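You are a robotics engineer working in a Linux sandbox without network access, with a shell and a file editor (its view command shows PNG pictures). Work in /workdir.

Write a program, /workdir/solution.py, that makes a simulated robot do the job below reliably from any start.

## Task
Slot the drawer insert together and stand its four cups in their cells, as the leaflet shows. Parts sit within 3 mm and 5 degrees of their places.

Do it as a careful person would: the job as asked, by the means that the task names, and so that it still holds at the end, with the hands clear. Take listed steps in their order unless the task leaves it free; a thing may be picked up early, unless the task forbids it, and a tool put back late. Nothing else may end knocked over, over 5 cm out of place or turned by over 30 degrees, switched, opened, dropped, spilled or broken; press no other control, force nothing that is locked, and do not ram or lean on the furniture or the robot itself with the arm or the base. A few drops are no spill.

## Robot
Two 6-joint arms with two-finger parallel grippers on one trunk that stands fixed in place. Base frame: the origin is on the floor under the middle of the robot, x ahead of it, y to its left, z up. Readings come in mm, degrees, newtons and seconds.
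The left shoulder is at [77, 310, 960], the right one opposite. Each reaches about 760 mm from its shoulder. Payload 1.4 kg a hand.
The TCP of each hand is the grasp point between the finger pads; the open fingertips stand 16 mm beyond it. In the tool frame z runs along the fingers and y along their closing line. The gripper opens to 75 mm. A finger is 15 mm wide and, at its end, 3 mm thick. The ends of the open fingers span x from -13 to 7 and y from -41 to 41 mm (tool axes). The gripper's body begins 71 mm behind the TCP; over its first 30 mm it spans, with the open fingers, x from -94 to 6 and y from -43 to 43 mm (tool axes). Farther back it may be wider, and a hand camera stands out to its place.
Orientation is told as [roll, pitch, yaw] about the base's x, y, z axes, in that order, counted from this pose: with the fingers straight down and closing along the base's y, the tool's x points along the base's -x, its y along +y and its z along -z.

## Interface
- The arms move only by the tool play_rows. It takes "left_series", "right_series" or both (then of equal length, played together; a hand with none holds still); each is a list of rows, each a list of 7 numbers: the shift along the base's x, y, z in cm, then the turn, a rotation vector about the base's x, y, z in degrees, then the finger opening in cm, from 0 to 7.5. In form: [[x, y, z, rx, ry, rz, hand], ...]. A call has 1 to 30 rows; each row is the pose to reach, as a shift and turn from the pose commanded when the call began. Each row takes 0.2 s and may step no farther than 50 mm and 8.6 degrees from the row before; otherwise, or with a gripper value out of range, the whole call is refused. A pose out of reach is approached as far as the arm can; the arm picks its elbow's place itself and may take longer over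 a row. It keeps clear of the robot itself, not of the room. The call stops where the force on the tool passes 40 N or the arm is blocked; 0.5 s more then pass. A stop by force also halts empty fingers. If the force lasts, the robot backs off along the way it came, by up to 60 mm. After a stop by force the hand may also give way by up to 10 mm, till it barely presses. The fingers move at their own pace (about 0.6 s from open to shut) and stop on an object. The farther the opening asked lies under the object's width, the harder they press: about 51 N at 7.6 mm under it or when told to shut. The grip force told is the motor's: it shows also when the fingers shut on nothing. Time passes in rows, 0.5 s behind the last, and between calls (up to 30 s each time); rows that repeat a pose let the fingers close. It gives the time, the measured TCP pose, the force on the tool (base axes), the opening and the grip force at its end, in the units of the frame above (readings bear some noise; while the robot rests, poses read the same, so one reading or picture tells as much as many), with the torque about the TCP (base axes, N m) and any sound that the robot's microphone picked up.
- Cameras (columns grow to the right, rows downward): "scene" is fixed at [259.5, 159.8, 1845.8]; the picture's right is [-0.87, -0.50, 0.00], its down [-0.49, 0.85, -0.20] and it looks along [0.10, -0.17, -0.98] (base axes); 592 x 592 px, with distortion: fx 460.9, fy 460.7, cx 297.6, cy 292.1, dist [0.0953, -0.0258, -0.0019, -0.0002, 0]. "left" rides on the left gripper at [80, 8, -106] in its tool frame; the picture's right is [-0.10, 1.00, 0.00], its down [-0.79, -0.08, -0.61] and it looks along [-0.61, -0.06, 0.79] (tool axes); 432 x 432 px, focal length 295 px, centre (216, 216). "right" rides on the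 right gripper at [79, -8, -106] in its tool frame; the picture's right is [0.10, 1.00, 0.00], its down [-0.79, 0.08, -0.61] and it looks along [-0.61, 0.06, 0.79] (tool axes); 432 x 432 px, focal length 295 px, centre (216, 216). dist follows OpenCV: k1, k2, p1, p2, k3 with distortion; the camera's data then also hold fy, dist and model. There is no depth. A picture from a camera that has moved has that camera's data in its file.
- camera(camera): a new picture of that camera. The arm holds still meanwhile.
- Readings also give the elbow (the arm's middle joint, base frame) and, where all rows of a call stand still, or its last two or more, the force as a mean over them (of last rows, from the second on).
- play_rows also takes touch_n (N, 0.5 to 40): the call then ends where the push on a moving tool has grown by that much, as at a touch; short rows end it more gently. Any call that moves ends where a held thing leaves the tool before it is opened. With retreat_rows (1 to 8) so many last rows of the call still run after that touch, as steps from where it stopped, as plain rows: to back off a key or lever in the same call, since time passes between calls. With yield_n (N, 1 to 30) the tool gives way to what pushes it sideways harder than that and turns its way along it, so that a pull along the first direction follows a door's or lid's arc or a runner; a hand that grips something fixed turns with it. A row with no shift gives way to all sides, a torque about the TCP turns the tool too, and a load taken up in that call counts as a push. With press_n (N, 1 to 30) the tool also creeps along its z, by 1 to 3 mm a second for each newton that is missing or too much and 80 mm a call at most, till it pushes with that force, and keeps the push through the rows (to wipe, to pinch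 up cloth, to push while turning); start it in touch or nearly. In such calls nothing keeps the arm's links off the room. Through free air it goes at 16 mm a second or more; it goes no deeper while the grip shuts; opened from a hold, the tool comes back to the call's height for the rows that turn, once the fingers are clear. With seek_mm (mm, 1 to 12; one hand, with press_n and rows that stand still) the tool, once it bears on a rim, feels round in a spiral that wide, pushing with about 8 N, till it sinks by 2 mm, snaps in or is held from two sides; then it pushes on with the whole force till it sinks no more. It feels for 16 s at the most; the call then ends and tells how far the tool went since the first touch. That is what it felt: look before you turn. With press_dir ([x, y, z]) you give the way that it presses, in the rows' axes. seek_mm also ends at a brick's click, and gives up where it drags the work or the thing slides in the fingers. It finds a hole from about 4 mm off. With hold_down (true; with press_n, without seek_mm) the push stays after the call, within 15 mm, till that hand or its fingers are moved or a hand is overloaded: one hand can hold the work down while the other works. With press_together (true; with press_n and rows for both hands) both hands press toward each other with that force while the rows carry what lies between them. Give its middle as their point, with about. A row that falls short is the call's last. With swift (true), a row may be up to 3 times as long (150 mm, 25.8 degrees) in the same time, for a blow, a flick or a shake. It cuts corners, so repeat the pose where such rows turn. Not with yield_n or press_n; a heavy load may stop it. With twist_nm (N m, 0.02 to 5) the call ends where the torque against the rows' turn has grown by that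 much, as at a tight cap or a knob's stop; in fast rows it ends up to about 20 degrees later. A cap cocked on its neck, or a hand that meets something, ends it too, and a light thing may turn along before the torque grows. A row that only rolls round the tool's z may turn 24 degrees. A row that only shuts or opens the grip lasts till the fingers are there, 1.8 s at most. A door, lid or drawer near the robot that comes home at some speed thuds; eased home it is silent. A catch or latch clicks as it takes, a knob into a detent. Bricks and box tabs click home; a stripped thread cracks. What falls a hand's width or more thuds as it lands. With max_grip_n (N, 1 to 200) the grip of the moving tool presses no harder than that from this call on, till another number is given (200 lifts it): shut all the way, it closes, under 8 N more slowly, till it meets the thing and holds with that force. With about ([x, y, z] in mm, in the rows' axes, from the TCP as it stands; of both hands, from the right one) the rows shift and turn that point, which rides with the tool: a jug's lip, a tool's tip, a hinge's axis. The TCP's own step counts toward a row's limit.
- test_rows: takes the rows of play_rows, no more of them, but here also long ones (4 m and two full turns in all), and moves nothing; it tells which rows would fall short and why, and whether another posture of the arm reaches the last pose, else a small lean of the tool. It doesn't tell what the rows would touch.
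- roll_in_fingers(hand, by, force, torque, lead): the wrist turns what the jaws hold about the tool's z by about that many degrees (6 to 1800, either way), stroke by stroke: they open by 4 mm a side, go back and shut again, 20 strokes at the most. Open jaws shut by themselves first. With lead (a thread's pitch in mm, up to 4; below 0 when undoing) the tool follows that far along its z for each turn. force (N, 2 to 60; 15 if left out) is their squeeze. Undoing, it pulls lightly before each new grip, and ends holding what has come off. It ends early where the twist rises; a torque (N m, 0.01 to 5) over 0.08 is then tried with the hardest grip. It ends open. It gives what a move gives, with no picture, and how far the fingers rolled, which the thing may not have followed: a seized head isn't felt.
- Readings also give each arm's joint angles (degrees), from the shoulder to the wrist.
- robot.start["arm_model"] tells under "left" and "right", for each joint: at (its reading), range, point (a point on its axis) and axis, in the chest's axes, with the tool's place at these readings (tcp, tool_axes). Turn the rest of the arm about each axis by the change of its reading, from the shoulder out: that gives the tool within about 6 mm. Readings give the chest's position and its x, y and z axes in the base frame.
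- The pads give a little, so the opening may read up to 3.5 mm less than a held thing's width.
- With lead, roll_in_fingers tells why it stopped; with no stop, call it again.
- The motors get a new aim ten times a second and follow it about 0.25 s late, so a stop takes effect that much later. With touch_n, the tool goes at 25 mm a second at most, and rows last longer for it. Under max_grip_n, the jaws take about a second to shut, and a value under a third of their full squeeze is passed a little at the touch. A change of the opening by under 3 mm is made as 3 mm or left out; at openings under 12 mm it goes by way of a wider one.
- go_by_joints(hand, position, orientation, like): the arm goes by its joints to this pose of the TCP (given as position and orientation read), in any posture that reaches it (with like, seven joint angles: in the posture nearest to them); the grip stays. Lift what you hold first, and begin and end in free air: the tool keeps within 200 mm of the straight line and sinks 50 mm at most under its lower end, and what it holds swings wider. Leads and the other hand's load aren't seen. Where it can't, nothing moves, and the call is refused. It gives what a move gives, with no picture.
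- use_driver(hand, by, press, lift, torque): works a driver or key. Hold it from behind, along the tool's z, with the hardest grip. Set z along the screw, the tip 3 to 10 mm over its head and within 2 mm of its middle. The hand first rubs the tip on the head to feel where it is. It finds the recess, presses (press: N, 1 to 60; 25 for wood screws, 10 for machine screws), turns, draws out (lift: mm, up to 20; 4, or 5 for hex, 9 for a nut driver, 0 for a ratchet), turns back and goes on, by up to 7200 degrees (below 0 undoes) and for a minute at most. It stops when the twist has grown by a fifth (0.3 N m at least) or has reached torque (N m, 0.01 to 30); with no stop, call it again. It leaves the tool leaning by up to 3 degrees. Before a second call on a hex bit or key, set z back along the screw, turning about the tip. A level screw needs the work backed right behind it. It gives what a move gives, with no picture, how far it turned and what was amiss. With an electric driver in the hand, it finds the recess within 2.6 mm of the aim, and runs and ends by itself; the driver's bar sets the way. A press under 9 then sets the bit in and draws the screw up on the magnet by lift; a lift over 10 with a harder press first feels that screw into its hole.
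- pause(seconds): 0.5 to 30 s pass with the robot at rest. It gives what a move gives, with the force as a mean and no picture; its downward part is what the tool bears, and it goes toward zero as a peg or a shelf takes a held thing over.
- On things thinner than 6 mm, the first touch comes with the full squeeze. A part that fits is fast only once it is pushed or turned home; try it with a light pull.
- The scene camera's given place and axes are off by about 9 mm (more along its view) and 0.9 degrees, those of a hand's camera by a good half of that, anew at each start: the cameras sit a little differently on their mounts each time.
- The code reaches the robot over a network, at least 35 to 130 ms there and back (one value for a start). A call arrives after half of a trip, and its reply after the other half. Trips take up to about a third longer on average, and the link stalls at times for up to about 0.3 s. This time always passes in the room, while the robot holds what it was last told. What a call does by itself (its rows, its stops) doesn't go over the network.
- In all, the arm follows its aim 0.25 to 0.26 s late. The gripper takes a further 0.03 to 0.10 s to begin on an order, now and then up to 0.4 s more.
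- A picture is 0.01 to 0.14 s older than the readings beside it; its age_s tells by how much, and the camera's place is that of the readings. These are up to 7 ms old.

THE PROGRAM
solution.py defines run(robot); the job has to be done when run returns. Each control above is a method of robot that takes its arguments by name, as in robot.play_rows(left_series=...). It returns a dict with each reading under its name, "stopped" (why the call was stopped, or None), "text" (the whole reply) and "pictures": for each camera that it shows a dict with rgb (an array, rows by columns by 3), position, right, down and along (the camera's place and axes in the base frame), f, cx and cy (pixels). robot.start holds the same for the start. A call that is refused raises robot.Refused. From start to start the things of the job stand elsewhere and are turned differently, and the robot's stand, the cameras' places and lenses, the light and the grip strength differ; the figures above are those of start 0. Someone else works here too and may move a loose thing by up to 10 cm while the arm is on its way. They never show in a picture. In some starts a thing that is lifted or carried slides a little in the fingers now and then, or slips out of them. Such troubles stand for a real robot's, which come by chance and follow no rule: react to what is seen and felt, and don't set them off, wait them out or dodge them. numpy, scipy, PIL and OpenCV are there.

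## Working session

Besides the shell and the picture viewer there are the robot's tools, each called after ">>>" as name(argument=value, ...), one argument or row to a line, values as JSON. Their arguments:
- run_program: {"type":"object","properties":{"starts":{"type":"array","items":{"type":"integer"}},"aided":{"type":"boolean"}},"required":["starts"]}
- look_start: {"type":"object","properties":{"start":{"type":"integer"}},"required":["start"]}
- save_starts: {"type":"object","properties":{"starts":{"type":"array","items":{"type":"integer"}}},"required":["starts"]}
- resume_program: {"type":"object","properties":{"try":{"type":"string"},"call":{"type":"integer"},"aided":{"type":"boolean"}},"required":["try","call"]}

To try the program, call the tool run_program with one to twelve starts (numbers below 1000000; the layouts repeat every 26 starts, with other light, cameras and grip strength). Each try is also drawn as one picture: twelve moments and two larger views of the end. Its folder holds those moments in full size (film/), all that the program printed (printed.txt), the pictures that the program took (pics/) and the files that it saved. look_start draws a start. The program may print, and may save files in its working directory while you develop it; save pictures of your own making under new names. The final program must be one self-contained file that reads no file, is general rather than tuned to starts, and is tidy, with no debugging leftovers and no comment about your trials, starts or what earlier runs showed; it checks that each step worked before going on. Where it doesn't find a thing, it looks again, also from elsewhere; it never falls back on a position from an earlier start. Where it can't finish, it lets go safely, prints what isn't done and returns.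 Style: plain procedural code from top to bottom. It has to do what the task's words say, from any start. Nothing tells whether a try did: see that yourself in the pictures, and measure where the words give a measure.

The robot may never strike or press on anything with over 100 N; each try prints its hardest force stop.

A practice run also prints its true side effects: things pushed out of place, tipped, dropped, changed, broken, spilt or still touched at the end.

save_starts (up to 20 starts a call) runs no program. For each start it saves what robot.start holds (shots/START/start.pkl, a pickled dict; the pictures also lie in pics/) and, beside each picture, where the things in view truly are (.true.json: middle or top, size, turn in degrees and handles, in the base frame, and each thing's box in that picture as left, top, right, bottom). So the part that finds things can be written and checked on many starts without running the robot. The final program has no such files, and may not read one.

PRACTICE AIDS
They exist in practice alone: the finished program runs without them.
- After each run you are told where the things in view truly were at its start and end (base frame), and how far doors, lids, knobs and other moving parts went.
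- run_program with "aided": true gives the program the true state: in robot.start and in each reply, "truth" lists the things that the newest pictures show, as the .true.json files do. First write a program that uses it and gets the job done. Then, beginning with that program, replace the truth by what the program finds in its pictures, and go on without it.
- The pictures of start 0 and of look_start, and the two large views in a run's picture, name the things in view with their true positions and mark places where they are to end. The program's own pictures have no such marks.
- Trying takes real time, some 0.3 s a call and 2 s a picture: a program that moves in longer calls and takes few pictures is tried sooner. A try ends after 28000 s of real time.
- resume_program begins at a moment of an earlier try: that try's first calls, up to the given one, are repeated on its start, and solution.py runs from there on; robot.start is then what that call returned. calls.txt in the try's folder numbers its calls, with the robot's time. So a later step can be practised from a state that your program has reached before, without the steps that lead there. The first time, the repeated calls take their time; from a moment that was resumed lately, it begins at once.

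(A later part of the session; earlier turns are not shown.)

```bash
cd /workdir && cat dev/build.py && cat dev/lint.py && cat dev/evs.py && wc -l src/*
```

```text
"""build.py [final] [extra files...]: concatenate src into solution.py"""
import sys,glob,os,re
args=sys.argv[1:]; final='final' in args; extra=[a for a in args if a!='final']
files=[f for f in sorted(glob.glob('/workdir/src/[a-y]_*.py'))]
src=''.join(open(f).read() for f in files+extra)
if final:
    src=''.join(l for l in src.splitlines(True) if not l.rstrip().endswith('#DEV')).rstrip()+'\n'
else:
    src+='\n'+open('/workdir/src/z_dev.py').read()
open('/workdir/solution.py','w').write(src); compile(src,'solution.py','exec'); print(len(src.splitlines()),'lines')
import ast,builtins,symtable,sys,collections
src=open('/workdir/solution.py').read(); top=symtable.symtable(src,'s','exec')
defined={s.get_name() for s in top.get_symbols() if s.is_assigned() or s.is_imported() or s.is_namespace()}|set(dir(builtins))
used=collections.Counter(n.id for n in ast.walk(ast.parse(src)) if isinstance(n,ast.Name) and isinstance(n.ctx,ast.Load))
def walk(t):
    for s in t.get_symbols():
        if s.is_global() and s.is_referenced() and s.get_name() not in defined: print('undefined',s.get_name(),'in',t.get_name())
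        if t is not top and s.is_local() and s.get_name() in defined-set(dir(builtins)): print('shadows',s.get_name(),'in',t.get_name())
    for c in t.get_children(): walk(c)
walk(top); print('unused',[n for n in defined-set(dir(builtins)) if not used[n]])
d=collections.Counter(n.name for n in ast.parse(src).body if isinstance(n,ast.FunctionDef)); print('twice',[k for k,v in d.items() if v>1], 'longest line',max(map(len,src.splitlines())))
"""evs.py run: the notable events of each try, and the true cup offsets before the push and at the end"""
import sys,glob,re,pickle,numpy as np; sys.path.insert(0,'/workdir/dev'); import tr
for d in sorted(glob.glob(f'/workdir/runs/{int(sys.argv[1]):03d}_start*')):
    s,calls=pickle.load(open(d+'/calls.pkl','rb')); L=open(d+'/log.txt').read().split('\n'); ev=[]; offs={}; cur=''
    for l in L:
        m=re.search(r'===== (fit_board )?(\w+( cup)? \d|bar)',l)
        if m and 'stand' not in l: cur=m[2].replace(' ','')
        n=l[1:].split(' ')[0]
        if 'ROCK' in l: ev.append(f"{n}:{cur} rock->{re.search(r'high (.*?) ',l)[1]}")
        elif 'NOT IN' in l or 'AGAIN' in l or 'MISHAP' in l or 'DROPPED' in l or 'Traceback' in l or 'STOPPED' in l: ev.append(f"{n}:{cur} "+re.sub(r'\s+',' ',l.split('] ',1)[-1]).strip()[:90])
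        m=re.match(r'\[(\d+) .*TRUTH (before push|end)',l)
        if m and calls[int(m[1])-1][2].get('truth'): offs[m[2]]=' '.join('%.1f'%np.linalg.norm(o[:2]) for k,o in sorted(tr.offsets(tr.things(calls[int(m[1])-1][2])).items()))
    print(d.split('_')[-1],'missed',sum('MISSED' in l for l in L),offs,L[-2]); [print('     ',e) for e in ev]
  131 src/a_geom.py
  143 src/b_shapes.py
  188 src/c_state.py
  292 src/d_vision.py
  261 src/e_motion.py
  168 src/f_find.py
  279 src/g_hand.py
  312 src/h_job.py
   39 src/z_dev.py
 1813 total
```

```bash
cd /workdir && for d in runs/020_start*; do echo "== $d"; grep -h "END" $d/log.txt | cut -c1-170 | head -6; tail -2 $d/printed.txt | cut -c1-200; done
```

```text
== runs/020_start234
[540 784s] END short 1 [78.  0.] [0.   0.15 0.01] 2
[540 784s] END short 2 [15.  0.] [-0.08  0.09  0.54] 2
[540 784s] END long 1 [  0.  -60.5] [ 0.03 -0.27  0.03] 2
[540 784s] END long 2 [0. 0.] [ 0.09 -0.22 -0.  ] 2
[540 784s] END long 3 [ 0.  60.5] [ 0.14 -0.16  0.11] 2
[540 784s] END bar [-69.5   0. ] [0.   0.11 0.07] 2
All dividers, the bar and the cups are in their places.
== runs/020_start235
[524 816s] END short 1 [78.  0.] [-0.07  0.17  0.14] 2
[524 816s] END short 2 [15.  0.] [-0.16  0.33  0.51] 2
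[524 816s] END long 1 [  0.  -60.5] [-0.14 -0.04  0.15] 2
[524 816s] END long 2 [0. 0.] [ 0.03 -0.1  -0.05] 2
[524 816s] END long 3 [ 0.  60.5] [-0.07 -0.05 -0.09] 2
[524 816s] END bar [-69.5   0. ] [-0.13  0.    0.29] 2
All dividers, the bar and the cups are in their places.
== runs/020_start244
[562 852s] END short 1 [78.  0.] [-0.06  0.15 -0.1 ] 2
[562 852s] END short 2 [15.  0.] [-0.08  0.01 -0.19] 2
[562 852s] END long 1 [  0.  -60.5] [-0.03 -0.2   0.06] 2
[562 852s] END long 2 [0. 0.] [-0.21 -0.09 -0.06] 2
[562 852s] END long 3 [ 0.  60.5] [-0.06 -0.03  0.08] 2
[562 852s] END bar [-69.5   0. ] [-0.21  0.01 -0.28] 2
All dividers, the bar and the cups are in their places.
== runs/020_start247
[580 867s] END short 1 [78.  0.] [-0.07 -0.02 -0.32] 2
[580 867s] END short 2 [15.  0.] [-0.2   0.31 -0.15] 2
[580 867s] END long 1 [  0.  -60.5] [-0.2  -0.11  0.15] 2
[580 867s] END long 2 [0. 0.] [-0.19 -0.11 -0.12] 2
[580 867s] END long 3 [ 0.  60.5] [-0.02 -0.08  0.06] 2
[580 867s] END bar [-69.5   0. ] [-0.27 -0.06 -0.63] 2
All dividers, the bar and the cups are in their places.
== runs/020_start248
[568 839s] END short 1 [78.  0.] [-0.06  0.16 -0.25] 2
[568 839s] END short 2 [15.  0.] [-0.14 -0.2  -0.2 ] 2
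[568 839s] END long 1 [  0.  -60.5] [-0.37  0.05  0.05] 2
[568 839s] END long 2 [0. 0.] [-0.06  0.04 -0.05] 2
[568 839s] END long 3 [ 0.  60.5] [ 0.02 -0.   -0.07] 2
[568 839s] END bar [-69.5   0. ] [-0.24  0.17 -0.25] 2
All dividers, the bar and the cups are in their places.
== runs/020_start249
[574 854s] END short 1 [78.  0.] [-0.03 -0.01  0.02] 2
[574 854s] END short 2 [15.  0.] [-0.06  0.18  0.24] 2
[574 854s] END long 1 [  0.  -60.5] [ 0.17 -0.16  0.15] 2
[574 854s] END long 2 [0. 0.] [-0.05 -0.17 -0.06] 2
[574 854s] END long 3 [ 0.  60.5] [ 0.1  -0.08 -0.08] 2
[574 854s] END bar [-69.5   0. ] [-0.36 -0.21 -0.42] 2
All dividers, the bar and the cups are in their places.
== runs/020_start250
[608 892s] END short 1 [78.  0.] [ 0.05 -0.28 -0.14] 2
[608 892s] END short 2 [15.  0.] [-0.   -0.21  0.08] 2
[608 892s] END long 1 [  0.  -60.5] [-0.13 -0.    0.06] 2
[608 892s] END long 2 [0. 0.] [-0.08  0.08  0.04] 2
[608 892s] END long 3 [ 0.  60.5] [0.05 0.07 0.09] 2
[608 892s] END bar [-69.5   0. ] [-0.53  0.08 -0.38] 2
All dividers, the bar and the cups are in their places.
== runs/020_start252
[583 896s] END short 1 [78.  0.] [ 0.01  0.23 -0.2 ] 2
[583 896s] END short 2 [15.  0.] [-0.08 -0.28 -0.21] 2
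[583 896s] END long 1 [  0.  -60.5] [-0.07 -0.18 -0.05] 2
[583 896s] END long 2 [0. 0.] [-0.05 -0.1  -0.12] 2
[583 896s] END long 3 [ 0.  60.5] [-0.17  0.01 -0.11] 2
[583 896s] END bar [-69.5   0. ] [-0.14  0.11 -0.23] 2
All dividers, the bar and the cups are in their places.
== runs/020_start253
[582 878s] END short 1 [78.  0.] [-0.01  0.04 -0.37] 2
[582 878s] END short 2 [15.  0.] [-0.04 -0.05 -0.42] 2
[582 878s] END long 1 [  0.  -60.5] [-0.32 -0.18  0.01] 2
[582 878s] END long 2 [0. 0.] [-0.26 -0.02  0.05] 2
[582 878s] END long 3 [ 0.  60.5] [-0.32 -0.1   0.08] 2
[582 878s] END bar [-69.5   0. ] [-0.39  0.01 -0.49] 2
All dividers, the bar and the cups are in their places.
== runs/020_start254
[617 959s] END short 1 [78.  0.] [-0.02 -0.02 -0.28] 2
[617 959s] END short 2 [15.  0.] [-0.05 -0.21 -0.42] 2
[617 959s] END long 1 [  0.  -60.5] [ 0.01 -0.2   0.13] 2
[617 959s] END long 2 [0. 0.] [-0.07 -0.28  0.04] 2
[617 959s] END long 3 [ 0.  60.5] [-0.03  0.1   0.19] 2
[617 959s] END bar [-69.5   0. ] [-0.58 -0.25 -0.94] 2
All dividers, the bar and the cups are in their places.
== runs/020_start255
[582 820s] END short 1 [78.  0.] [-0.01 -0.11 -0.14] 2
[582 820s] END short 2 [15.  0.] [ 0.   -0.3  -0.23] 2
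[582 820s] END long 1 [  0.  -60.5] [-0.24  0.02  0.09] 2
[582 820s] END long 2 [0. 0.] [-0.23  0.07 -0.  ] 2
[582 820s] END long 3 [ 0.  60.5] [-0.34 -0.19 -0.03] 2
[582 820s] END bar [-69.5   0. ] [-0.35  0.02 -0.42] 2
All dividers, the bar and the cups are in their places.
== runs/020_start259
[634 975s] END short 1 [-78.   0.] [ 0.03  0.09 -0.65] 2
[634 975s] END short 2 [-15.   0.] [-0.06  0.2  -0.2 ] 2
[634 975s] END long 1 [ 0.  60.5] [-0.12  0.06 -0.09] 2
[634 975s] END long 2 [0. 0.] [-0.2   0.1  -0.09] 2
[634 975s] END long 3 [ -0.  -60.5] [-0.29  0.01  0.02] 2
[634 975s] END bar [69.5 -0. ] [0.16 0.23 0.34] 2
All dividers, the bar and the cups are in their places.
```

```bash
cd /workdir && cp -r src /tmp/src_020 && python3 dev/build.py final && python3 dev/lint.py && (python3 -m pyflakes solution.py 2>&1 | head) ; sed -n 1,330p solution.py
```

```text
1746 lines
shadows centre in true_tool
unused ['run']
twice [] longest line 138
python3.13: No module named pyflakes
"""Slot the drawer insert together and stand its four cups in their cells.

One Kalman filter holds the true poses of both arms, the cameras and all parts. It is fed by
fitting the parts' edges to the pictures. While one hand works, the other one watches.
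Lengths are in mm, angles in degrees, poses are 4 x 4 matrices in the base frame.
"""
from itertools import product

import cv2
import numpy as np
from numpy.linalg import inv, norm
from scipy.ndimage import maximum_filter1d
from scipy.spatial.transform import Rotation

HANDS = ("left", "right")
SIDE = {"left": 1, "right": -1}
OTHER = {"left": "right", "right": "left"}


class Mishap(Exception):
    """A step went wrong and has to be begun again."""


# ---------------------------------------------------------------- geometry

def turn(vector):
    return cv2.Rodrigues(np.radians(np.asarray(vector, float)))[0]


def turn_vector(R):
    return Rotation.from_matrix(R).as_rotvec(degrees=True)


def pose(p=(0, 0, 0), r=(0, 0, 0)):
    T = np.eye(4)
    T[:3, 3] = p
    T[:3, :3] = r if np.ndim(r) == 2 else turn(r)
    return T


def carry(T, points):
    return np.asarray(points, float) @ T[:3, :3].T + T[:3, 3]


def difference(A, B):
    """Shift and turn that lead from A to B, in A's axes."""
    D = inv(A) @ B
    return np.r_[D[:3, 3], turn_vector(D[:3, :3])]


def between(A, B, share):
    d = difference(A, B) * share
    return A @ pose(d[:3], d[3:])


def raised(T, height):
    return pose([0, 0, height]) @ T


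def heading(T):
    return np.degrees(np.arctan2(T[1, 0], T[0, 0]))


def wrap(angle, period=360):
    return (angle + period / 2) % period - period / 2


def tool_pose(p, yaw, lean):
    """Fingers down, leaning forward by lean, with forward turned by yaw from the base's x."""
    return pose(p, turn([0, 0, yaw]) @ turn([0, 180 - lean, 0]))


def corners(box):
    return np.array([[x, y, z] for x in box[:2] for y in box[2:4] for z in box[4:]], float)


# ---------------------------------------------------------------- arm kinematics

AXES = np.array([[0, 0, 1], [0, 1, 0], [0, 1, 0], [0, 1, 0], [-1, 0, 0], [0, 0, 1]], float)
LINKS = np.array([[20, 0, 0], [0, 0, 264], [-60, 0, 245], [0, 0, 74], [0, 0, 0], [44, 0, 166.3]])
UPPER_ARM, FOREARM, ELBOW_ZERO = 264.0, 252.24, 13.76
JOINT_LOW = np.array([-120, -80, 24, -84, -82, -113])
JOINT_HIGH = np.array([120, 112, 168, 85, 82, 113])


def shoulder_axis(hand):
    return np.array([60.0, 300 * SIDE[hand], 960])


def chain(hand, q):
    """Joint axes, a point on each, and the tool's pose."""
    R, p, axes, points = np.eye(3), shoulder_axis(hand), [], []
    for axis, link, angle in zip(AXES, LINKS, q):
        axes.append(R @ axis)
        points.append(p)
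        R = R @ turn(axis * angle)
        p = p + R @ link
    return np.array(axes), np.array(points), pose(p, R)


def solve_joints(hand, T):
    """Joint angles for a tool pose, and the distance from the shoulder to the wrist."""
    x, z = T[:3, 0], T[:3, 2]
    wrist = carry(T, -LINKS[5]) - shoulder_axis(hand)
    swing = np.arctan2(wrist[1], wrist[0])
    out = np.array([np.cos(swing), np.sin(swing), 0])
    across = np.array([-out[1], out[0], 0])
    link = np.array([z @ out, z[2]])
    link /= norm(link)
    end = np.array([norm(wrist[:2]) - LINKS[0, 0], wrist[2]]) - LINKS[3, 2] * link
    bend = np.arccos(np.clip((end @ end - UPPER_ARM ** 2 - FOREARM ** 2) / (2 * UPPER_ARM * FOREARM), -1, 1))
    lift = np.arctan2(*end) - np.arctan2(FOREARM * np.sin(bend), UPPER_ARM + FOREARM * np.cos(bend))
    hinge = np.cross(across, z)
    q = np.degrees([swing, lift, bend, np.arctan2(*link) % (2 * np.pi) - lift - bend,
                    np.arcsin(z @ across), np.arctan2(np.cross(hinge, x) @ z, hinge @ x)])
    return q + [0, 0, ELBOW_ZERO, -ELBOW_ZERO, 0, 0], norm(end)


def point_jacobian(hand, q, point=(0, 0, 0)):
    """Shift of a point on the tool, and the tool's turn, for one degree of each joint."""
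    axes, points, T = chain(hand, q)
    return np.vstack([np.radians(np.cross(axes, carry(T, point) - points)).T, axes.T])


def wrist_load(hand, q):
    """Torque of the hand's weight about each joint (N m), for the three wrist joints only."""
    axes, points, T = chain(hand, q)
    torque = (np.cross(carry(T, [-35, 0, -100]) - points, [0, 0, -0.009]) * axes).sum(1)
    return torque * [0, 0, 0, 1, 1, 1]


# ---------------------------------------------------------------- shapes

TABLE_Z, TABLE_EDGE = 740.0, 320.0
FRAME_X, FRAME_Y, FRAME_H, WALL, SHELL, FLOOR = 150, 130, 56, 12, 7, 6   # half sizes, then thicknesses
LONG_GROOVES, SHORT_GROOVES, BAR_X = (-60.5, 0, 60.5), (78, 15), -69.5
CUP_RIM, CUP_FOOT, CUP_H = 25.9, 24.4, 66   # half widths and height
RIM_ROUND, FOOT_ROUND, CUP_ROUND = 1.35, 2, 4.8
BIRCH, CHERRY, WALNUT, TABLE_TOP = (240, 205, 145), (225, 145, 95), (130, 95, 80), (125, 98, 84)
CUP_COLOURS = {"white": (235, 230, 222), "teal": (50, 135, 135)}
RACK = {"long 1": -68, "short 1": -34, "long 2": 0, "short 2": 34, "long 3": 68}   # places across the rack
CUPS = ("teal cup 1", "teal cup 2", "white cup 1", "white cup 2")


def inside(boxes, points):
    p = points[:, None]
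    return ((p > boxes[:, 0::2]) & (p < boxes[:, 1::2])).all(2).any(1)


def cut_up(a, b, step):
    """Middles and half spans of the pieces of a straight edge."""
    a, b = np.asarray(a, float), np.asarray(b, float)
    n = max(1, round(norm(b - a) / step))
    return [(a + (b - a) * (k + 0.5) / n, (b - a) * 0.4 / n) for k in range(n)]


def box_edges(boxes, step):
    """Pieces of all true edges of a union of boxes."""
    pieces = []
    for axis in range(3):
        order = [axis, (axis + 1) % 3, (axis + 2) % 3]
        back = np.argsort(order)
        cuts = np.unique(boxes[:, 2 * axis:2 * axis + 2])
        middles = (cuts[1:] + cuts[:-1]) / 2
        for u, v in sorted({(b[2 * order[1] + i], b[2 * order[2] + j]) for b in boxes for i in (0, 1) for j in (0, 1)}):
            filled = np.array([inside(boxes, np.c_[middles, middles * 0 + u + du, middles * 0 + v + dv][:, back])
                               for du in (-0.05, 0.05) for dv in (-0.05, 0.05)]).T
            ends = [0, *(np.flatnonzero((filled[1:] != filled[:-1]).any(1)) + 1), len(middles)]
            for i, j in zip(ends, ends[1:]):
                if filled[i].sum() % 2:
                    pieces += cut_up(np.array([cuts[i], u, v])[back], np.array([cuts[j], u, v])[back], step)
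    return pieces


def make_shape(boxes, colour, pieces=(), dark=(), bulges=None, teal=None):
    """Boxes hide what lies behind them; pieces of edges are looked for; dark boxes lie in shade.

    A rounded edge is given by its axis and its bulge, which leads from there to the middle of its surface.
    Pieces that are marked teal are looked for by that hue alone, since glints mislead there.
    """
    pieces = np.array(pieces, float).reshape(-1, 2, 3)
    boxes = np.array(boxes, float).reshape(-1, 6)
    return {"boxes": boxes, "size": boxes[:, 1::2].max(0, initial=0), "colour": np.log(colour),
            "middles": pieces[:, 0], "spans": pieces[:, 1], "dark": np.array(dark, float).reshape(-1, 6),
            "bulges": np.zeros((len(pieces), 3)) if bulges is None else np.array(bulges, float),
            "teal": np.zeros(len(pieces)) if teal is None else np.array(teal)}


def spaced(half, slots, width):
    """The stretches of -half .. half that the slots leave standing."""
    ends = [-half, *[s + k * width / 2 for s in sorted(slots) for k in (-1, 1)], half]
    return list(zip(ends[::2], ends[1::2]))


def frame_shape(facing):
    """The frame with its FRONT towards the robot (facing 1) or away from it (-1)."""
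    boxes, dark = [[-FRAME_X, FRAME_X, -FRAME_Y, FRAME_Y, 0, FLOOR]], []
    short_grooves = [facing * x for x in SHORT_GROOVES]
    for s in (1, -1):
        end, end_shell = (sorted([s * FRAME_X, s * (FRAME_X - t)]) for t in (WALL, SHELL))
        side, side_shell = (sorted([s * FRAME_Y, s * (FRAME_Y - t)]) for t in (WALL, SHELL))
        boxes += [[*end_shell, -FRAME_Y, FRAME_Y, 0, FRAME_H], [-FRAME_X, FRAME_X, *side_shell, 0, FRAME_H]]
        boxes += [[*end, *part, 0, FRAME_H] for part in spaced(FRAME_Y, LONG_GROOVES, 6.6)]
        boxes += [[*part, *side, 0, FRAME_H] for part in spaced(FRAME_X, short_grooves, 6.6)]
        dark += [[end[0] + 0.1, end[1] - 0.1, y - 3.4, y + 3.4, 0, FRAME_H - 0.1] for y in LONG_GROOVES]
        dark += [[x - 3.4, x + 3.4, side[0] + 0.1, side[1] - 0.1, 0, FRAME_H - 0.1] for x in short_grooves]
    pieces = [(p, d) for p, d in box_edges(np.array(boxes, float), 14) if p[2] > 1 and norm(d) > 3.2]
    return make_shape(boxes, CHERRY, pieces, dark)


def board_shape(half, height, colour, top_slots, top_depth, bottom_slots, bottom_depth):
    """A slotted board along x, standing on z = 0."""
    boxes = [[-half, half, -3, 3, bottom_depth, height - top_depth]]
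    boxes += [[*part, -3, 3, bottom_depth, height] for part in spaced(half, top_slots, 7)]
    boxes += [[*part, -3, 3, 0, height - top_depth] for part in spaced(half, bottom_slots, 7)]
    return make_shape(boxes, colour, box_edges(np.array(boxes, float), 11))


def holder_shape():
    boxes = [[x - 12, x + 12, *y, 0, 12] for x in (-90, 90) for y in spaced(14, [0], 7)]
    return make_shape(boxes, BIRCH, box_edges(np.array(boxes, float), 11))


def rack_shape():
    return make_shape([[x - 12, x + 12, *y, 0, 12] for x in (-90, 90) for y in spaced(82, RACK.values(), 7)], BIRCH)


def cup_shape(colour):
    """A square, slightly tapered cup, all of whose edges are rounded."""
    flat, foot, wall, mouth = CUP_RIM - CUP_ROUND, CUP_FOOT - CUP_ROUND, CUP_FOOT - 0.3, CUP_RIM - 2 * RIM_ROUND
    span, top = CUP_FOOT - 0.6 * CUP_ROUND, CUP_H - 0.65
    boxes = [[-span, span, -span, span, 0, 2]]
    for s in (1, -1):
        body, lip = sorted([s * wall, s * (wall - 1)]), sorted([s * CUP_RIM, s * mouth])
        boxes += [[*body, -span, span, FOOT_ROUND, top - 5], [-span, span, *body, FOOT_ROUND, top - 5],
                  [*lip, -flat, flat, top - 5, top - 0.1], [-flat, flat, *lip, top - 5, top - 0.1]]
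    rim = cut_up(*([CUP_RIM - RIM_ROUND, y, top] for y in (-flat, flat)), 7)
    base = cut_up(*([CUP_FOOT - FOOT_ROUND, y, FOOT_ROUND] for y in (-foot, foot)), 8)
    corner = cut_up([foot, foot, 0], [flat, flat, CUP_H], 8)[1:-1]
    edges = [(rim, [1, 0, 1], RIM_ROUND), (rim, [-1, 0, 1], RIM_ROUND), (base, [1, 0, -1], FOOT_ROUND), (corner, [1, 1, 0], CUP_ROUND)]
    pieces, bulges, teal = [], [], []
    for R in (turn([0, 0, yaw]) for yaw in (0, 90, 180, 270)):
        for line, way, radius in edges:
            pieces += [(R @ middle, R @ half) for middle, half in line]
            bulges += [R @ way * radius / norm(way)] * len(line)
            teal += [colour == "teal" and way[0] > 0] * len(line)
    return make_shape(boxes, CUP_COLOURS[colour], pieces, [[-mouth - 0.1, mouth + 0.1] * 2 + [0, top]], bulges, teal)


def part_shape(name):
    kind = name.split()[0]
    if kind == "short":
        return board_shape(122, 50, BIRCH, LONG_GROOVES, 25, [], 0)
    if kind == "long":
        return board_shape(142, 50, BIRCH, [BAR_X], 11, SHORT_GROOVES, 25)
    if kind == "bar":
        return board_shape(117, 34, WALNUT, [], 0, LONG_GROOVES, 11)
    return cup_shape(kind)


# Outlines of an open finger in the tool's axes, and rough solids of a finger and the gripper.
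FINGER_LINES = [[(6.3, 39.1, 17.3), (9.7, 42.6, -17.4), (13.4, 53.9, -54.3)], [(4.7, 37.5, 18.6), (12, 37.5, -55.2)],
                [(-11.4, 37.5, 9.6), (-44, 37.5, -38.9)]]
FINGER = np.array([[5, 0, 17], [6, 2, 17], [-7, 0, 17], [-7, 2, 17], [13.5, 16.5, -55], [13, 0, -64], [14, 19, -66],
                   [-60, 0, -62], [-60, 19, -62]], float)
GRIPPER_BODY = corners([-94, 10, -48, 48, -110, -66])


def fingers_shape():
    pieces = [piece for line in FINGER_LINES for s in (1, -1) for a, b in zip(line, line[1:])
              for piece in cut_up(np.multiply(a, [1, s, 1]), np.multiply(b, [1, s, 1]), 5)]
    return make_shape([], (60, 60, 60), pieces)


# ---------------------------------------------------------------- the filter

now = {}      # the robot, its last readings, the filter's mean "x" and covariance "P", the "berth" between the arms
things = {}   # name -> parent, pose in the parent's frame, place in the filter, shape
arms = {}     # hand -> joint readings, commanded pose, opening, friction bands, place in the filter

PLAY = np.array([0.25, 0.1, 0.1, 0.15, 0.2, 0.2])   # slack between each motor and its link


def add_unknowns(mean, sigma):
    n, k = len(now["x"]), len(mean)
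    now["x"] = np.r_[now["x"], mean]
    now["P"] = np.pad(now["P"], (0, k))
    now["P"][n:, n:] = np.diag(np.square(sigma))
    return np.arange(n, n + k)


def declare(name, shape=None):
    things[name] = {"slot": add_unknowns(np.zeros(6), np.zeros(6)), "shape": shape, "parent": None,
                    "pose": np.eye(4), "known": False}


def put(name, parent, T, sigma):
    """Place a thing anew, at pose T in its parent's frame and with that uncertainty."""
    things[name].update(parent=parent, pose=T, known=True)
    slot = things[name]["slot"]
    now["x"][slot] = now["P"][slot] = now["P"][:, slot] = 0
    loosen(name, sigma)


def known(name):
    return name is None or things[name]["known"] and known(things[name]["parent"])


def with_load(name):
    """A thing, and the parts that stand in it."""
    return [name] + [part for part, thing in things.items() if thing["parent"] == name and thing["known"]]


def size_of(name):
    """Half length, half width and height."""
    return things[name]["shape"]["size"]


def loosen(name, sigma):
    slot = things[name]["slot"]
    now["P"][slot, slot] += np.square(sigma)


def allow_slide(name, shift, angle, guess=0):
    """A held part may have shifted between the pads and swung about them, by about the guessed angle."""
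    thing = things[name]
    pads = (inv(where(name)) @ where(thing["parent"]))[:3, 3]
    swing = np.r_[np.radians(np.cross(pads, [0, 1, 0])), 0, 1, 0]
    now["x"][thing["slot"]] += guess * swing
    now["P"][np.ix_(thing["slot"], thing["slot"])] += np.outer(swing, swing) * angle ** 2
```

```bash
cd /workdir && sed -n 330,740p solution.py
```

```text
    now["P"][np.ix_(thing["slot"], thing["slot"])] += np.outer(swing, swing) * angle ** 2
    loosen(name, [shift, 0.05, shift, 0.1, 0, 0.1])


def true_joints(hand, q, x):
    offset, slack, give = x[arms[hand]["slot"]].reshape(3, 6)
    return q + offset + slack + give * wrist_load(hand, q)


def true_tool(hand, q, x):
    mount, tool = (x[things[name]["slot"]] for name in (hand + " mount", hand))
    centre = pose(shoulder_axis(hand))
    return (centre @ pose(mount[:3], mount[3:]) @ inv(centre) @ chain(hand, true_joints(hand, q, x))[2]
            @ pose(tool[:3], tool[3:]))


def where(name, x=None):
    """The true pose of a thing, as far as it is known."""
    x = now["x"] if x is None else x
    if name is None:
        return np.eye(4)
    if name in HANDS:
        return true_tool(name, arms[name]["q"], x)
    thing = things[name]
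    d = x[thing["slot"]]
    return where(thing["parent"], x) @ thing["pose"] @ pose(d[:3], d[3:])


def unknowns_of(name):
    if name is None:
        return []
    if name in HANDS:
        return [*things[name]["slot"], *things[name + " mount"]["slot"], *arms[name]["slot"]]
    return [*things[name]["slot"], *unknowns_of(things[name]["parent"])]


def sensitivity(name, seen_from):
    """How a thing's pose, as seen from another one, changes with each unknown."""
    x = now["x"]
    H = np.zeros((6, len(x)))
    back = inv(where(name)) @ where(seen_from)
    for i in set(unknowns_of(name)) ^ set(unknowns_of(seen_from)):
        y = x.copy()
        y[i] += 0.01
        D = back @ inv(where(seen_from, y)) @ where(name, y)
        H[:, i] = np.r_[D[:3, 3], np.degrees([D[2, 1], D[0, 2], D[1, 0]])] / 0.01
    return H


def joints_for(hand, T):
    """The joint readings at which the tool truly is at T, and the arm's stretch there."""
    aim = T
    for _ in range(4):
        q, stretch = solve_joints(hand, aim)
        aim = chain(hand, q)[2] @ inv(true_tool(hand, q, now["x"])) @ T
    return q, stretch


def read_pose(reply, hand):
    R = Rotation.from_euler("xyz", reply[hand + "_orientation"], degrees=True).as_matrix()
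    return pose(reply[hand + "_position"], R @ np.diag([-1.0, 1, -1]))


def read_joints(reply, hand):
    """Joint angles, made finer with the help of the position reading."""
    told = np.delete(reply[hand + "_joint angles"], 2)
    s = SIDE[hand]
    q = told * [-s, 1, 1, 1, s, -s] - [0, 0, 0, 0, 90 * s, 0]
    J = point_jacobian(hand, q)[:3]
    miss = reply[hand + "_position"] - chain(hand, q)[2][:3, 3]
    return q + J.T @ np.linalg.solve(J @ J.T + 9 * np.eye(3), miss)


def take_readings(reply):
    """Follow the arms; the more one has moved, the less sure its true pose is."""
    now["reply"] = {**now["reply"], **reply}
    for hand in HANDS:
        arm = arms[hand]
        q = read_joints(now["reply"], hand)
        step = q - arm["q"]
        arm.update(q=q, gap=now["reply"][hand + "_finger_gap"])
        slack = arm["slot"][6:12]
        kept = np.exp(-np.maximum(np.abs(step) - 0.04, 0) / (2 * PLAY))
        now["x"][slack] = kept * now["x"][slack] - (1 - kept) * np.sign(step) * PLAY * [0.8, 0, 0, 0, 0.5, 0.3]
        now["P"][slack] *= kept[:, None]
        now["P"][:, slack] *= kept
        now["P"][slack, slack] += (1 - kept ** 2) * (0.8 * PLAY) ** 2
        tool = things[hand]["slot"]
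        kept = np.exp(-norm(step) / 60)
        now["x"][tool] *= kept
        now["P"][tool] *= kept
        now["P"][:, tool] *= kept
        loosen(hand, np.sqrt(1 - kept ** 2) * np.array([1.2, 1.2, 1.2, 0.35, 0.35, 0.35]))


def camera_pose(picture):
    u, _, v = np.linalg.svd(np.array([picture["right"], picture["down"], picture["along"]]).T)
    return pose(picture["position"], u @ v)


def begin(robot):
    start = robot.start
    things.clear()
    arms.clear()
    now.update(robot=robot, reply=dict(start), x=np.zeros(0), P=np.zeros((0, 0)), random=np.random.default_rng(0),
               done={}, berth=80, variation=0)
    for hand in HANDS:
        slot = add_unknowns([0] * 12 + [0, 0, 0, 1, 1, 1], [1.2, 1.2, 1.5, 2.2, 1.8, 2.2, *PLAY, 0, 0, 0, 0.8, 1, 1.5])
        arms[hand] = {"slot": slot, "q": read_joints(start, hand), "command": read_pose(start, hand),
                      "gap": start[hand + "_finger_gap"], "opening": 75.0, "band": FRICTION.copy(), "holds": None,
                      "lost": None, "adrift": False}
        for name in (hand + " mount", hand, hand + " camera"):
            declare(name)
        declare(hand + " fingers", fingers_shape())
        put(hand + " mount", None, np.eye(4), [4, 4, 4, 0.5, 0.5, 0.5])
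        put(hand, None, np.eye(4), [1.2, 1.2, 1.2, 0.35, 0.35, 0.35])
        put(hand + " camera", hand, inv(read_pose(start, hand)) @ camera_pose(start["pictures"][hand]),
            [3.5, 3.5, 7, 0.45, 0.5, 0.45])
        put(hand + " fingers", hand, np.eye(4), np.zeros(6))
    declare("scene camera")
    put("scene camera", None, camera_pose(start["pictures"]["scene"]), [6, 6, 13, 0.7, 0.7, 0.7])
    declare("table", make_shape([TABLE_EDGE, 1100, -1500, 700, -30, 0], TABLE_TOP))
    put("table", None, pose([0, 0, TABLE_Z]), np.zeros(6))
    declare("frame", frame_shape(1))
    declare("rack", rack_shape())
    declare("holder", holder_shape())
    for name in (*RACK, "bar", *CUPS):
        declare(name, part_shape(name))
    for name, y in RACK.items():
        put(name, "rack", pose([0, y, 0]), [2, 0.5, 0.1, 1, 0.05, 0.2])
    put("bar", "holder", np.eye(4), [2, 0.5, 0.1, 1, 0.05, 0.2])


# ---------------------------------------------------------------- seeing

CHANNELS = np.array([[1 / 3, 1 / 3, 1 / 3], [1.6, -1.6, 0], [0.5, 0.5, -1]]).T   # brightness and two hues
BRIGHTNESS, REDNESS, TEALNESS = (0.3, 0.5, 0.2), (1, -0.6, -0.2), (-1, 0.5, 0.5)


def project(picture, points):
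    """Pixels of points that are given in the camera's axes."""
    z = np.maximum(points[..., 2], 1e-3)
    x, y = points[..., 0] / z, points[..., 1] / z
    if picture.get("dist") is not None:
        k1, k2, p1, p2, k3 = picture["dist"]
        r = np.minimum(x * x + y * y, 1.5)
        x, y = x * k + 2 * p1 * x * y + p2 * (r + 2 * x * x), y * k + p1 * (r + 2 * y * y) + 2 * p2 * x * y
    return np.stack([picture["f"] * x + picture["cx"], picture.get("fy", picture["f"]) * y + picture["cy"]], -1)


def rays(picture, pixels):
    K = np.array([[picture["f"], 0, picture["cx"]], [0, picture.get("fy", picture["f"]), picture["cy"]], [0, 0, 1]])
    dist = picture.get("dist")
    flat = cv2.undistortPoints(pixels.reshape(-1, 1, 2), K, None if dist is None else np.asarray(dist, float))
    return np.c_[flat.reshape(-1, 2), np.ones(len(flat))]


def hand_solids(hand, T, gap):
    """Point clouds whose hulls hold the fingers, the gripper, its motor and its camera."""
    fingers = [(FINGER + [0, gap / 2, 0]) * [1, s, 1] for s in (1, -1)]
    rest = [GRIPPER_BODY, corners([-80, -8, -36, 36, -200, -110]), corners([-10, 98, -18, 18, -124, -90]) + [0, 8 * SIDE[hand], 0]]
    return [carry(T, cloud) for cloud in fingers + rest]


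def robot_mask(view):
    """The pixels that the robot itself may cover."""
    picture, to_camera = view["picture"], inv(where(view["camera"]))
    mask = np.zeros(picture["rgb"].shape[:2], np.uint8)
    for hand in HANDS:
        clouds = hand_solids(hand, where(hand), arms[hand]["gap"])
        if view["camera"] == hand + " camera":
            clouds = clouds[:3]
        else:
            joints = chain(hand, true_joints(hand, arms[hand]["q"], now["x"]))[1]
            cube = corners([-40, 40] * 3)
            clouds += [np.vstack([a + cube, b + cube]) for a, b in zip(joints[1:4], joints[2:5])]
        for cloud in clouds:
            points = carry(to_camera, cloud)
            front, behind = points[points[:, 2] > 8][:, None], points[points[:, 2] <= 8][None]
            if len(front):
                cut = front + (behind - front) * ((front[..., 2:] - 8) / (front[..., 2:] - behind[..., 2:]))
                pixels = project(picture, np.vstack([front[:, 0], cut.reshape(-1, 3)]))
                cv2.fillConvexPoly(mask, cv2.convexHull(np.clip(pixels, -2e4, 2e4).astype(np.int32)), 1)
    return cv2.dilate(mask, np.ones((9, 9), np.uint8)) > 0


def snap(camera):
    """Take a picture; the view is good for as long as the arms stand still."""
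    reply = now["robot"].camera(camera=camera)
    take_readings(reply)
    if camera in HANDS:
        loosen(camera, [0.08, 0.08, 0.08, 0.03, 0.03, 0.03])
    picture = reply["pictures"][camera]
    view = {"camera": camera + " camera", "picture": picture, "rgb": picture["rgb"].astype(np.float32)}
    view["mask"] = robot_mask(view)
    return view


def solids(x):
    return {name: where(name, x) for name, thing in things.items()
            if thing["shape"] is not None and len(thing["shape"]["boxes"]) and known(name)}


def cast(origin, directions, poses):
    """How far each ray goes, and roughly what colour (as a logarithm) it meets there."""
    reach, colour = np.full(len(directions), np.inf), np.full((len(directions), 3), np.nan)
    for name, T in poses.items():
        shape = things[name]["shape"]
        start, along = carry(inv(T), origin), directions @ T[:3, :3]
        step = 1 / np.where(np.abs(along) < 1e-9, 1e-9, along)
        low, high = shape["boxes"][:, 0::2] - start, shape["boxes"][:, 1::2] - start
        a, b = low.min(0) * step, high.max(0) * step
        near = np.flatnonzero(np.minimum(a, b).max(1) <= np.maximum(a, b).min(1))
        a, b = low * step[near, None], high * step[near, None]
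        entry = np.minimum(a, b)
        t = entry.max(2)
        t[(t > np.maximum(a, b).min(2)) | (t < 0)] = np.inf
        first = np.arange(len(near)), t.argmin(1)
        hit = t[first] < reach[near]
        t, face, near = t[first][hit], entry[first][hit].argmax(1), near[hit]
        shade = 0.6 * (1 - np.abs(T[2, face])) + 0.6 * inside(shape["dark"], start + along[near] * t[:, None])
        reach[near], colour[near] = t, shape["colour"] - shade[:, None]
    return reach, colour


def visible_edges(view, name, x, poses):
    """The pieces of a thing's edges that should show in the view, and how they should look."""
    shape, picture = things[name]["shape"], view["picture"]
    T, camera = where(name, x), where(view["camera"], x)
    to_camera = inv(camera) @ T
    middles, spans = shape["middles"].copy(), shape["spans"]
    outward = np.cross(middles - inv(to_camera)[:3, 3], spans)
    outward /= norm(outward, axis=1)[:, None]
    bulge, radii = (outward * shape["bulges"]).sum(1), norm(shape["bulges"], axis=1)
    usable = np.abs(bulge) >= 0.707 * radii
    middles += outward * (np.sign(bulge) * radii)[:, None]
    a, b = (project(picture, carry(to_camera, middles + s * spans)) for s in (-1, 1))
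    size = view["mask"].shape[0]
    usable &= (carry(to_camera, middles)[:, 2] > 25) & (norm(b - a, axis=1) > 1.5)
    usable &= (np.minimum(a, b).min(1) > 3) & (np.maximum(a, b).max(1) < size - 4)
    own_fingers = not len(shape["boxes"])
    if not own_fingers:
        for end in (a, b):
            column, row = np.clip(end, 0, size - 1).astype(int).T
            usable &= ~view["mask"][row, column]
    k = np.flatnonzero(usable)
    ends = carry(T, np.vstack([middles[k] - 0.7 * spans[k], middles[k] + 0.7 * spans[k]]))
    k = k[(cast(camera[:3, 3], ends - camera[:3, 3], poses)[0].reshape(2, -1) > 0.998).all(0)]
    if not len(k):
        return None
    points = carry(to_camera, middles[k])
    pixels, tangent = project(picture, points), (b - a)[k] / 2
    normal = tangent[:, ::-1] * [-1, 1] / norm(tangent, axis=1)[:, None]
    inward = ((project(picture, carry(to_camera, shape["middles"][k])) - pixels) * normal).sum(1)
    beside = pixels + np.array([side + (side * inward > 0) * inward for side in (-2.2, -0.4, 0.4, 2.2)])[..., None] * normal
    colour = cast(camera[:3, 3], rays(picture, beside) @ camera[:3, :3].T, {} if own_fingers else poses)[1].reshape(4, -1, 3)
    alone = np.nan_to_num(np.abs(colour[0] - colour[1]) + np.abs(colour[2] - colour[3])).sum(1) < 0.05
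    slope = np.stack([((project(picture, points + 0.1 * axis) - pixels) * normal).sum(1) * 10
                      for axis in to_camera[:3, :3].T], 1)
    return {"pixels": pixels, "tangent": tangent, "normal": normal, "alone": alone | (name in CUPS), "index": k,
            "contrast": np.nan_to_num(colour[2] - colour[1]) @ CHANNELS, "teal side": shape["teal"][k] * np.sign(inward),
            "weight": np.clip(norm(tangent, axis=1) / 3, 0.3, 1),
            "slope": np.c_[slope, np.radians(np.cross(middles[k], slope))]}


def edge_strength(view, edges, offsets, spread):
    """At each offset across each piece: how much it looks like that edge, and a plainer measure of it."""
    grid = (edges["pixels"][:, None, None] + offsets[:, None, None] * edges["normal"][:, None, None]
            + np.linspace(-1, 1, 7)[:, None] * edges["tangent"][:, None, None]).astype(np.float32)
    strips = cv2.remap(view["rgb"], grid.reshape(len(grid), -1, 2), None, cv2.INTER_LINEAR,
                       borderMode=cv2.BORDER_REPLICATE).reshape(len(grid), len(offsets), 7, 3)
    tones = np.log(strips + 15) @ CHANNELS
    steps = tones[:, spread:] - tones[:, :-spread]
    step, scatter = steps.mean(2), np.sqrt(steps.var(2).sum(2))
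    size, expected = norm(step, axis=2), norm(edges["contrast"], axis=1)[:, None]
    agreement = (step * edges["contrast"][:, None]).sum(2) / (size * expected + 1e-6)
    against = np.clip((expected - 0.15) / 0.3, 0, 1) * np.clip(0.6 - agreement, 0, 1)
    plain = norm((strips[:, spread:] - strips[:, :-spread]).mean(2), axis=2)
    strength = size * size / (size + 0.7 * scatter + 1e-6) * (1 - 0.85 * against)
    teal, side = edges["teal side"] != 0, edges["teal side"][:, None]
    hue = strips.mean(2) @ TEALNESS
    plain[teal] = (side * (hue[:, spread:] - hue[:, :-spread]))[teal]
    strength[teal] = np.maximum(plain[teal], 0) / 100
    return strength, plain


def all_edges(view, slopes, x):
    """The visible edges of several things, with their slopes taken to the fit's unknowns."""
    poses, found = solids(x), []
    for i, (name, slope) in enumerate(slopes.items()):
        edges = visible_edges(view, name, x, poses)
        if edges:
            found.append({**edges, "slope": edges["slope"] @ slope, "owner": np.full(len(edges["index"]), i)})
    return {key: np.concatenate([edges[key] for edges in found]) for key in found[0]} if found else None


def rough_fits(view, edges):
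    """The few best alignments within the uncertainty, by a random search from coarse to fine."""
    J, random = edges["slope"], now["random"]
    spread = np.sqrt((J * J).sum(1).mean())
    reach = int(np.clip(3.5 * spread + 5, 8, 80))
    strength = edge_strength(view, edges, np.arange(-reach - 1.0, reach + 2), 2)[0]
    peaks = np.where(strength >= maximum_filter1d(strength, 3, axis=1), strength / (strength + 0.12), 0)
    scales, ways = np.linalg.eigh(J.T @ J / len(J))
    scales = np.maximum(scales, 1e-9)
    trials = random.normal(size=(2500, J.shape[1])) * 1.25
    trials[0] = 0
    offsets, blur = np.arange(-reach, reach + 1), max(spread / 3.5, 1)
    while True:
        near = np.minimum(peaks @ np.exp(-0.5 * ((offsets[:, None] - offsets) / blur) ** 2), 1)
        gain = np.log(0.25 + 0.75 * near / (near.mean(1, keepdims=True) + 0.08)) * edges["weight"][:, None]
        gain = np.pad(gain, ((0, 0), (1, 1)), constant_values=-0.3).astype(np.float32)
        for _ in range(2):
            columns = np.clip(np.rint(trials @ J.T).astype(int) + reach + 1, 0, 2 * reach + 2)
            scores = gain[np.arange(len(J)), columns].sum(1) - (trials ** 2).sum(1)
            kept, rest = [], np.argsort(-scores)[:500]
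            while len(rest) and len(kept) < 12:
                kept.append(rest[0])
                rest = rest[((trials[rest] - trials[rest[0]]) @ ways) ** 2 @ scales > (1.2 * blur) ** 2]
            best, scores = trials[kept], scores[kept]
            jitter = random.normal(size=(70 * len(best), J.shape[1])) * random.uniform(0.3, 1, (70 * len(best), 1))
            trials = np.vstack([best, np.repeat(best, 70, 0) + (jitter * np.minimum(0.5 * blur / np.sqrt(scales), 0.6)) @ ways.T])
        if blur <= 1:
            return best[scores > scores[0] - 0.3 * abs(scores[0]) - 3][:4]
        blur = max(1, blur * 0.6)


def fine_fit(view, slopes, basis, u, windows):
    """Robust least squares on the nearest picture edges, to a fraction of a pixel."""
    for window in windows:
        edges = all_edges(view, slopes, now["x"] + basis @ u)
        if edges is None:
            return None
        offsets = np.arange(-window - 1.5, window + 1.6, 0.5)
        strength, plain = edge_strength(view, edges, offsets, 4)
        offsets = offsets[2:-2]
        strength *= np.pad((plain[:, 1:-1] >= plain[:, 2:]) & (plain[:, 1:-1] > plain[:, :-2]), ((0, 0), (1, 1)))
        rows = np.arange(len(strength))
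        k = np.clip((strength * np.exp(-0.5 * (offsets / window) ** 2)).argmax(1), 1, len(offsets) - 2)
        before, top, after = (plain[rows, k + d] for d in (-1, 0, 1))
        offset = offsets[k] + 0.25 * np.clip((before - after) / np.minimum(before - 2 * top + after, -1e-6), -1, 1)
        clear = strength[rows, k] ** 2 / (strength[rows, k] ** 2 + 0.08 ** 2)
        trust = clear * edges["weight"] * np.where(edges["alone"], 1, 0.25) / 0.6 ** 2
        J, change = edges["slope"], np.zeros(len(u))
        for scale in (0.6 * window, 0.4 * window, 0.6, 0.6):
            weight = trust / (1 + ((offset - J @ change) / scale) ** 2) ** 2
            information = J.T @ (J * weight[:, None]) + np.eye(len(u))
            change = np.linalg.solve(information, J.T @ (weight * offset) - u)
        u = u + change
    support = clear * np.exp(-0.5 * ((offset - J @ change) / 0.8) ** 2)
    return {"u": u, "covariance": inv(information), "score": (support - 0.3).sum() - 0.5 * u @ u,
            "count": support.sum(), "share": support.mean(), "edges": edges, "support": support}


def match(view, names):
    """The best fit of some things, with what stands in them, to a view. The filter stays as it is."""
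    owners = {part: name for name in names for part in with_load(name)} | {name: name for name in names}
    H = np.vstack([sensitivity(part, view["camera"]) for part in owners])
    scales, ways = np.linalg.eigh(H @ now["P"] @ H.T)
    basis = now["P"] @ H.T @ ways[:, scales > 1e-6] / np.sqrt(scales[scales > 1e-6])
    slopes = dict(zip(owners, np.split(H @ basis, len(owners))))
    edges = all_edges(view, slopes, now["x"])
    if edges is None:
        return None
    fits = [fine_fit(view, slopes, basis, u, (4, 2.5)) for u in [np.zeros(basis.shape[1]), *rough_fits(view, edges)]]
    fits = [fit for fit in fits if fit]
    fit = fits and fine_fit(view, slopes, basis, max(fits, key=lambda f: f["score"])["u"], (2, 1.5))
    if not fit:
        return None
    owner = np.array(list(owners.values()))[fit["edges"]["owner"]]
    found = {name: fit["support"][(owner == name) & (fit["edges"]["alone"] | (fit["support"] > 0.4))] for name in names}
    return {**fit, "basis": basis,
            "seen": [name for name, support in found.items() if support.sum() >= 8 and support.mean() >= 0.47],
            "missed": [name for name, support in found.items() if len(support) >= 10 and support.mean() < 0.47]}


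def accept(fit):
    basis = fit["basis"]
    now["x"] = now["x"] + basis @ fit["u"]
    now["P"] = now["P"] - basis @ (np.eye(len(fit["u"])) - fit["covariance"]) @ basis.T


def fit_further(view, names, fit):
    """Fit again, allowing that the missed things have moved. If that finds them, the filter allows it too."""
    x, P = now["x"], now["P"]
    best = fit["score"] + 4, fit, x, P
    held = [name for name in fit["missed"] if things[name]["parent"] in HANDS]
    if any(name not in CUPS and view["camera"].startswith(things[name]["parent"]) for name in held):
        return fit   # a board shows only its edge to the hand that holds it
    for guess in (0, 13, -13, 26, -26) if held else (0,):
        now.update(x=x.copy(), P=P.copy())
        for name in fit["missed"]:
            if name in held:
                allow_slide(name, 6, 6, guess)
            else:
                loosen(name, [3, 2, 6, 2, 2, 1] if things[name]["parent"] else [20, 20, 0, 0, 0, 7])
        second = match(view, names)
        if second and second["score"] > best[0] and set(second["seen"]) & set(fit["missed"]):
            best = second["score"], second, now["x"], now["P"]
    now.update(x=best[2], P=best[3])
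    return best[1]


def observe(view, names):
    """Fit things to a view and tell the filter. Gives those that were seen."""
    names = [name for name in names if known(name)]
    fit = match(view, names) if names else None
    if fit and fit["missed"]:
        fit = fit_further(view, names, fit)
    if fit and fit["missed"]:
```

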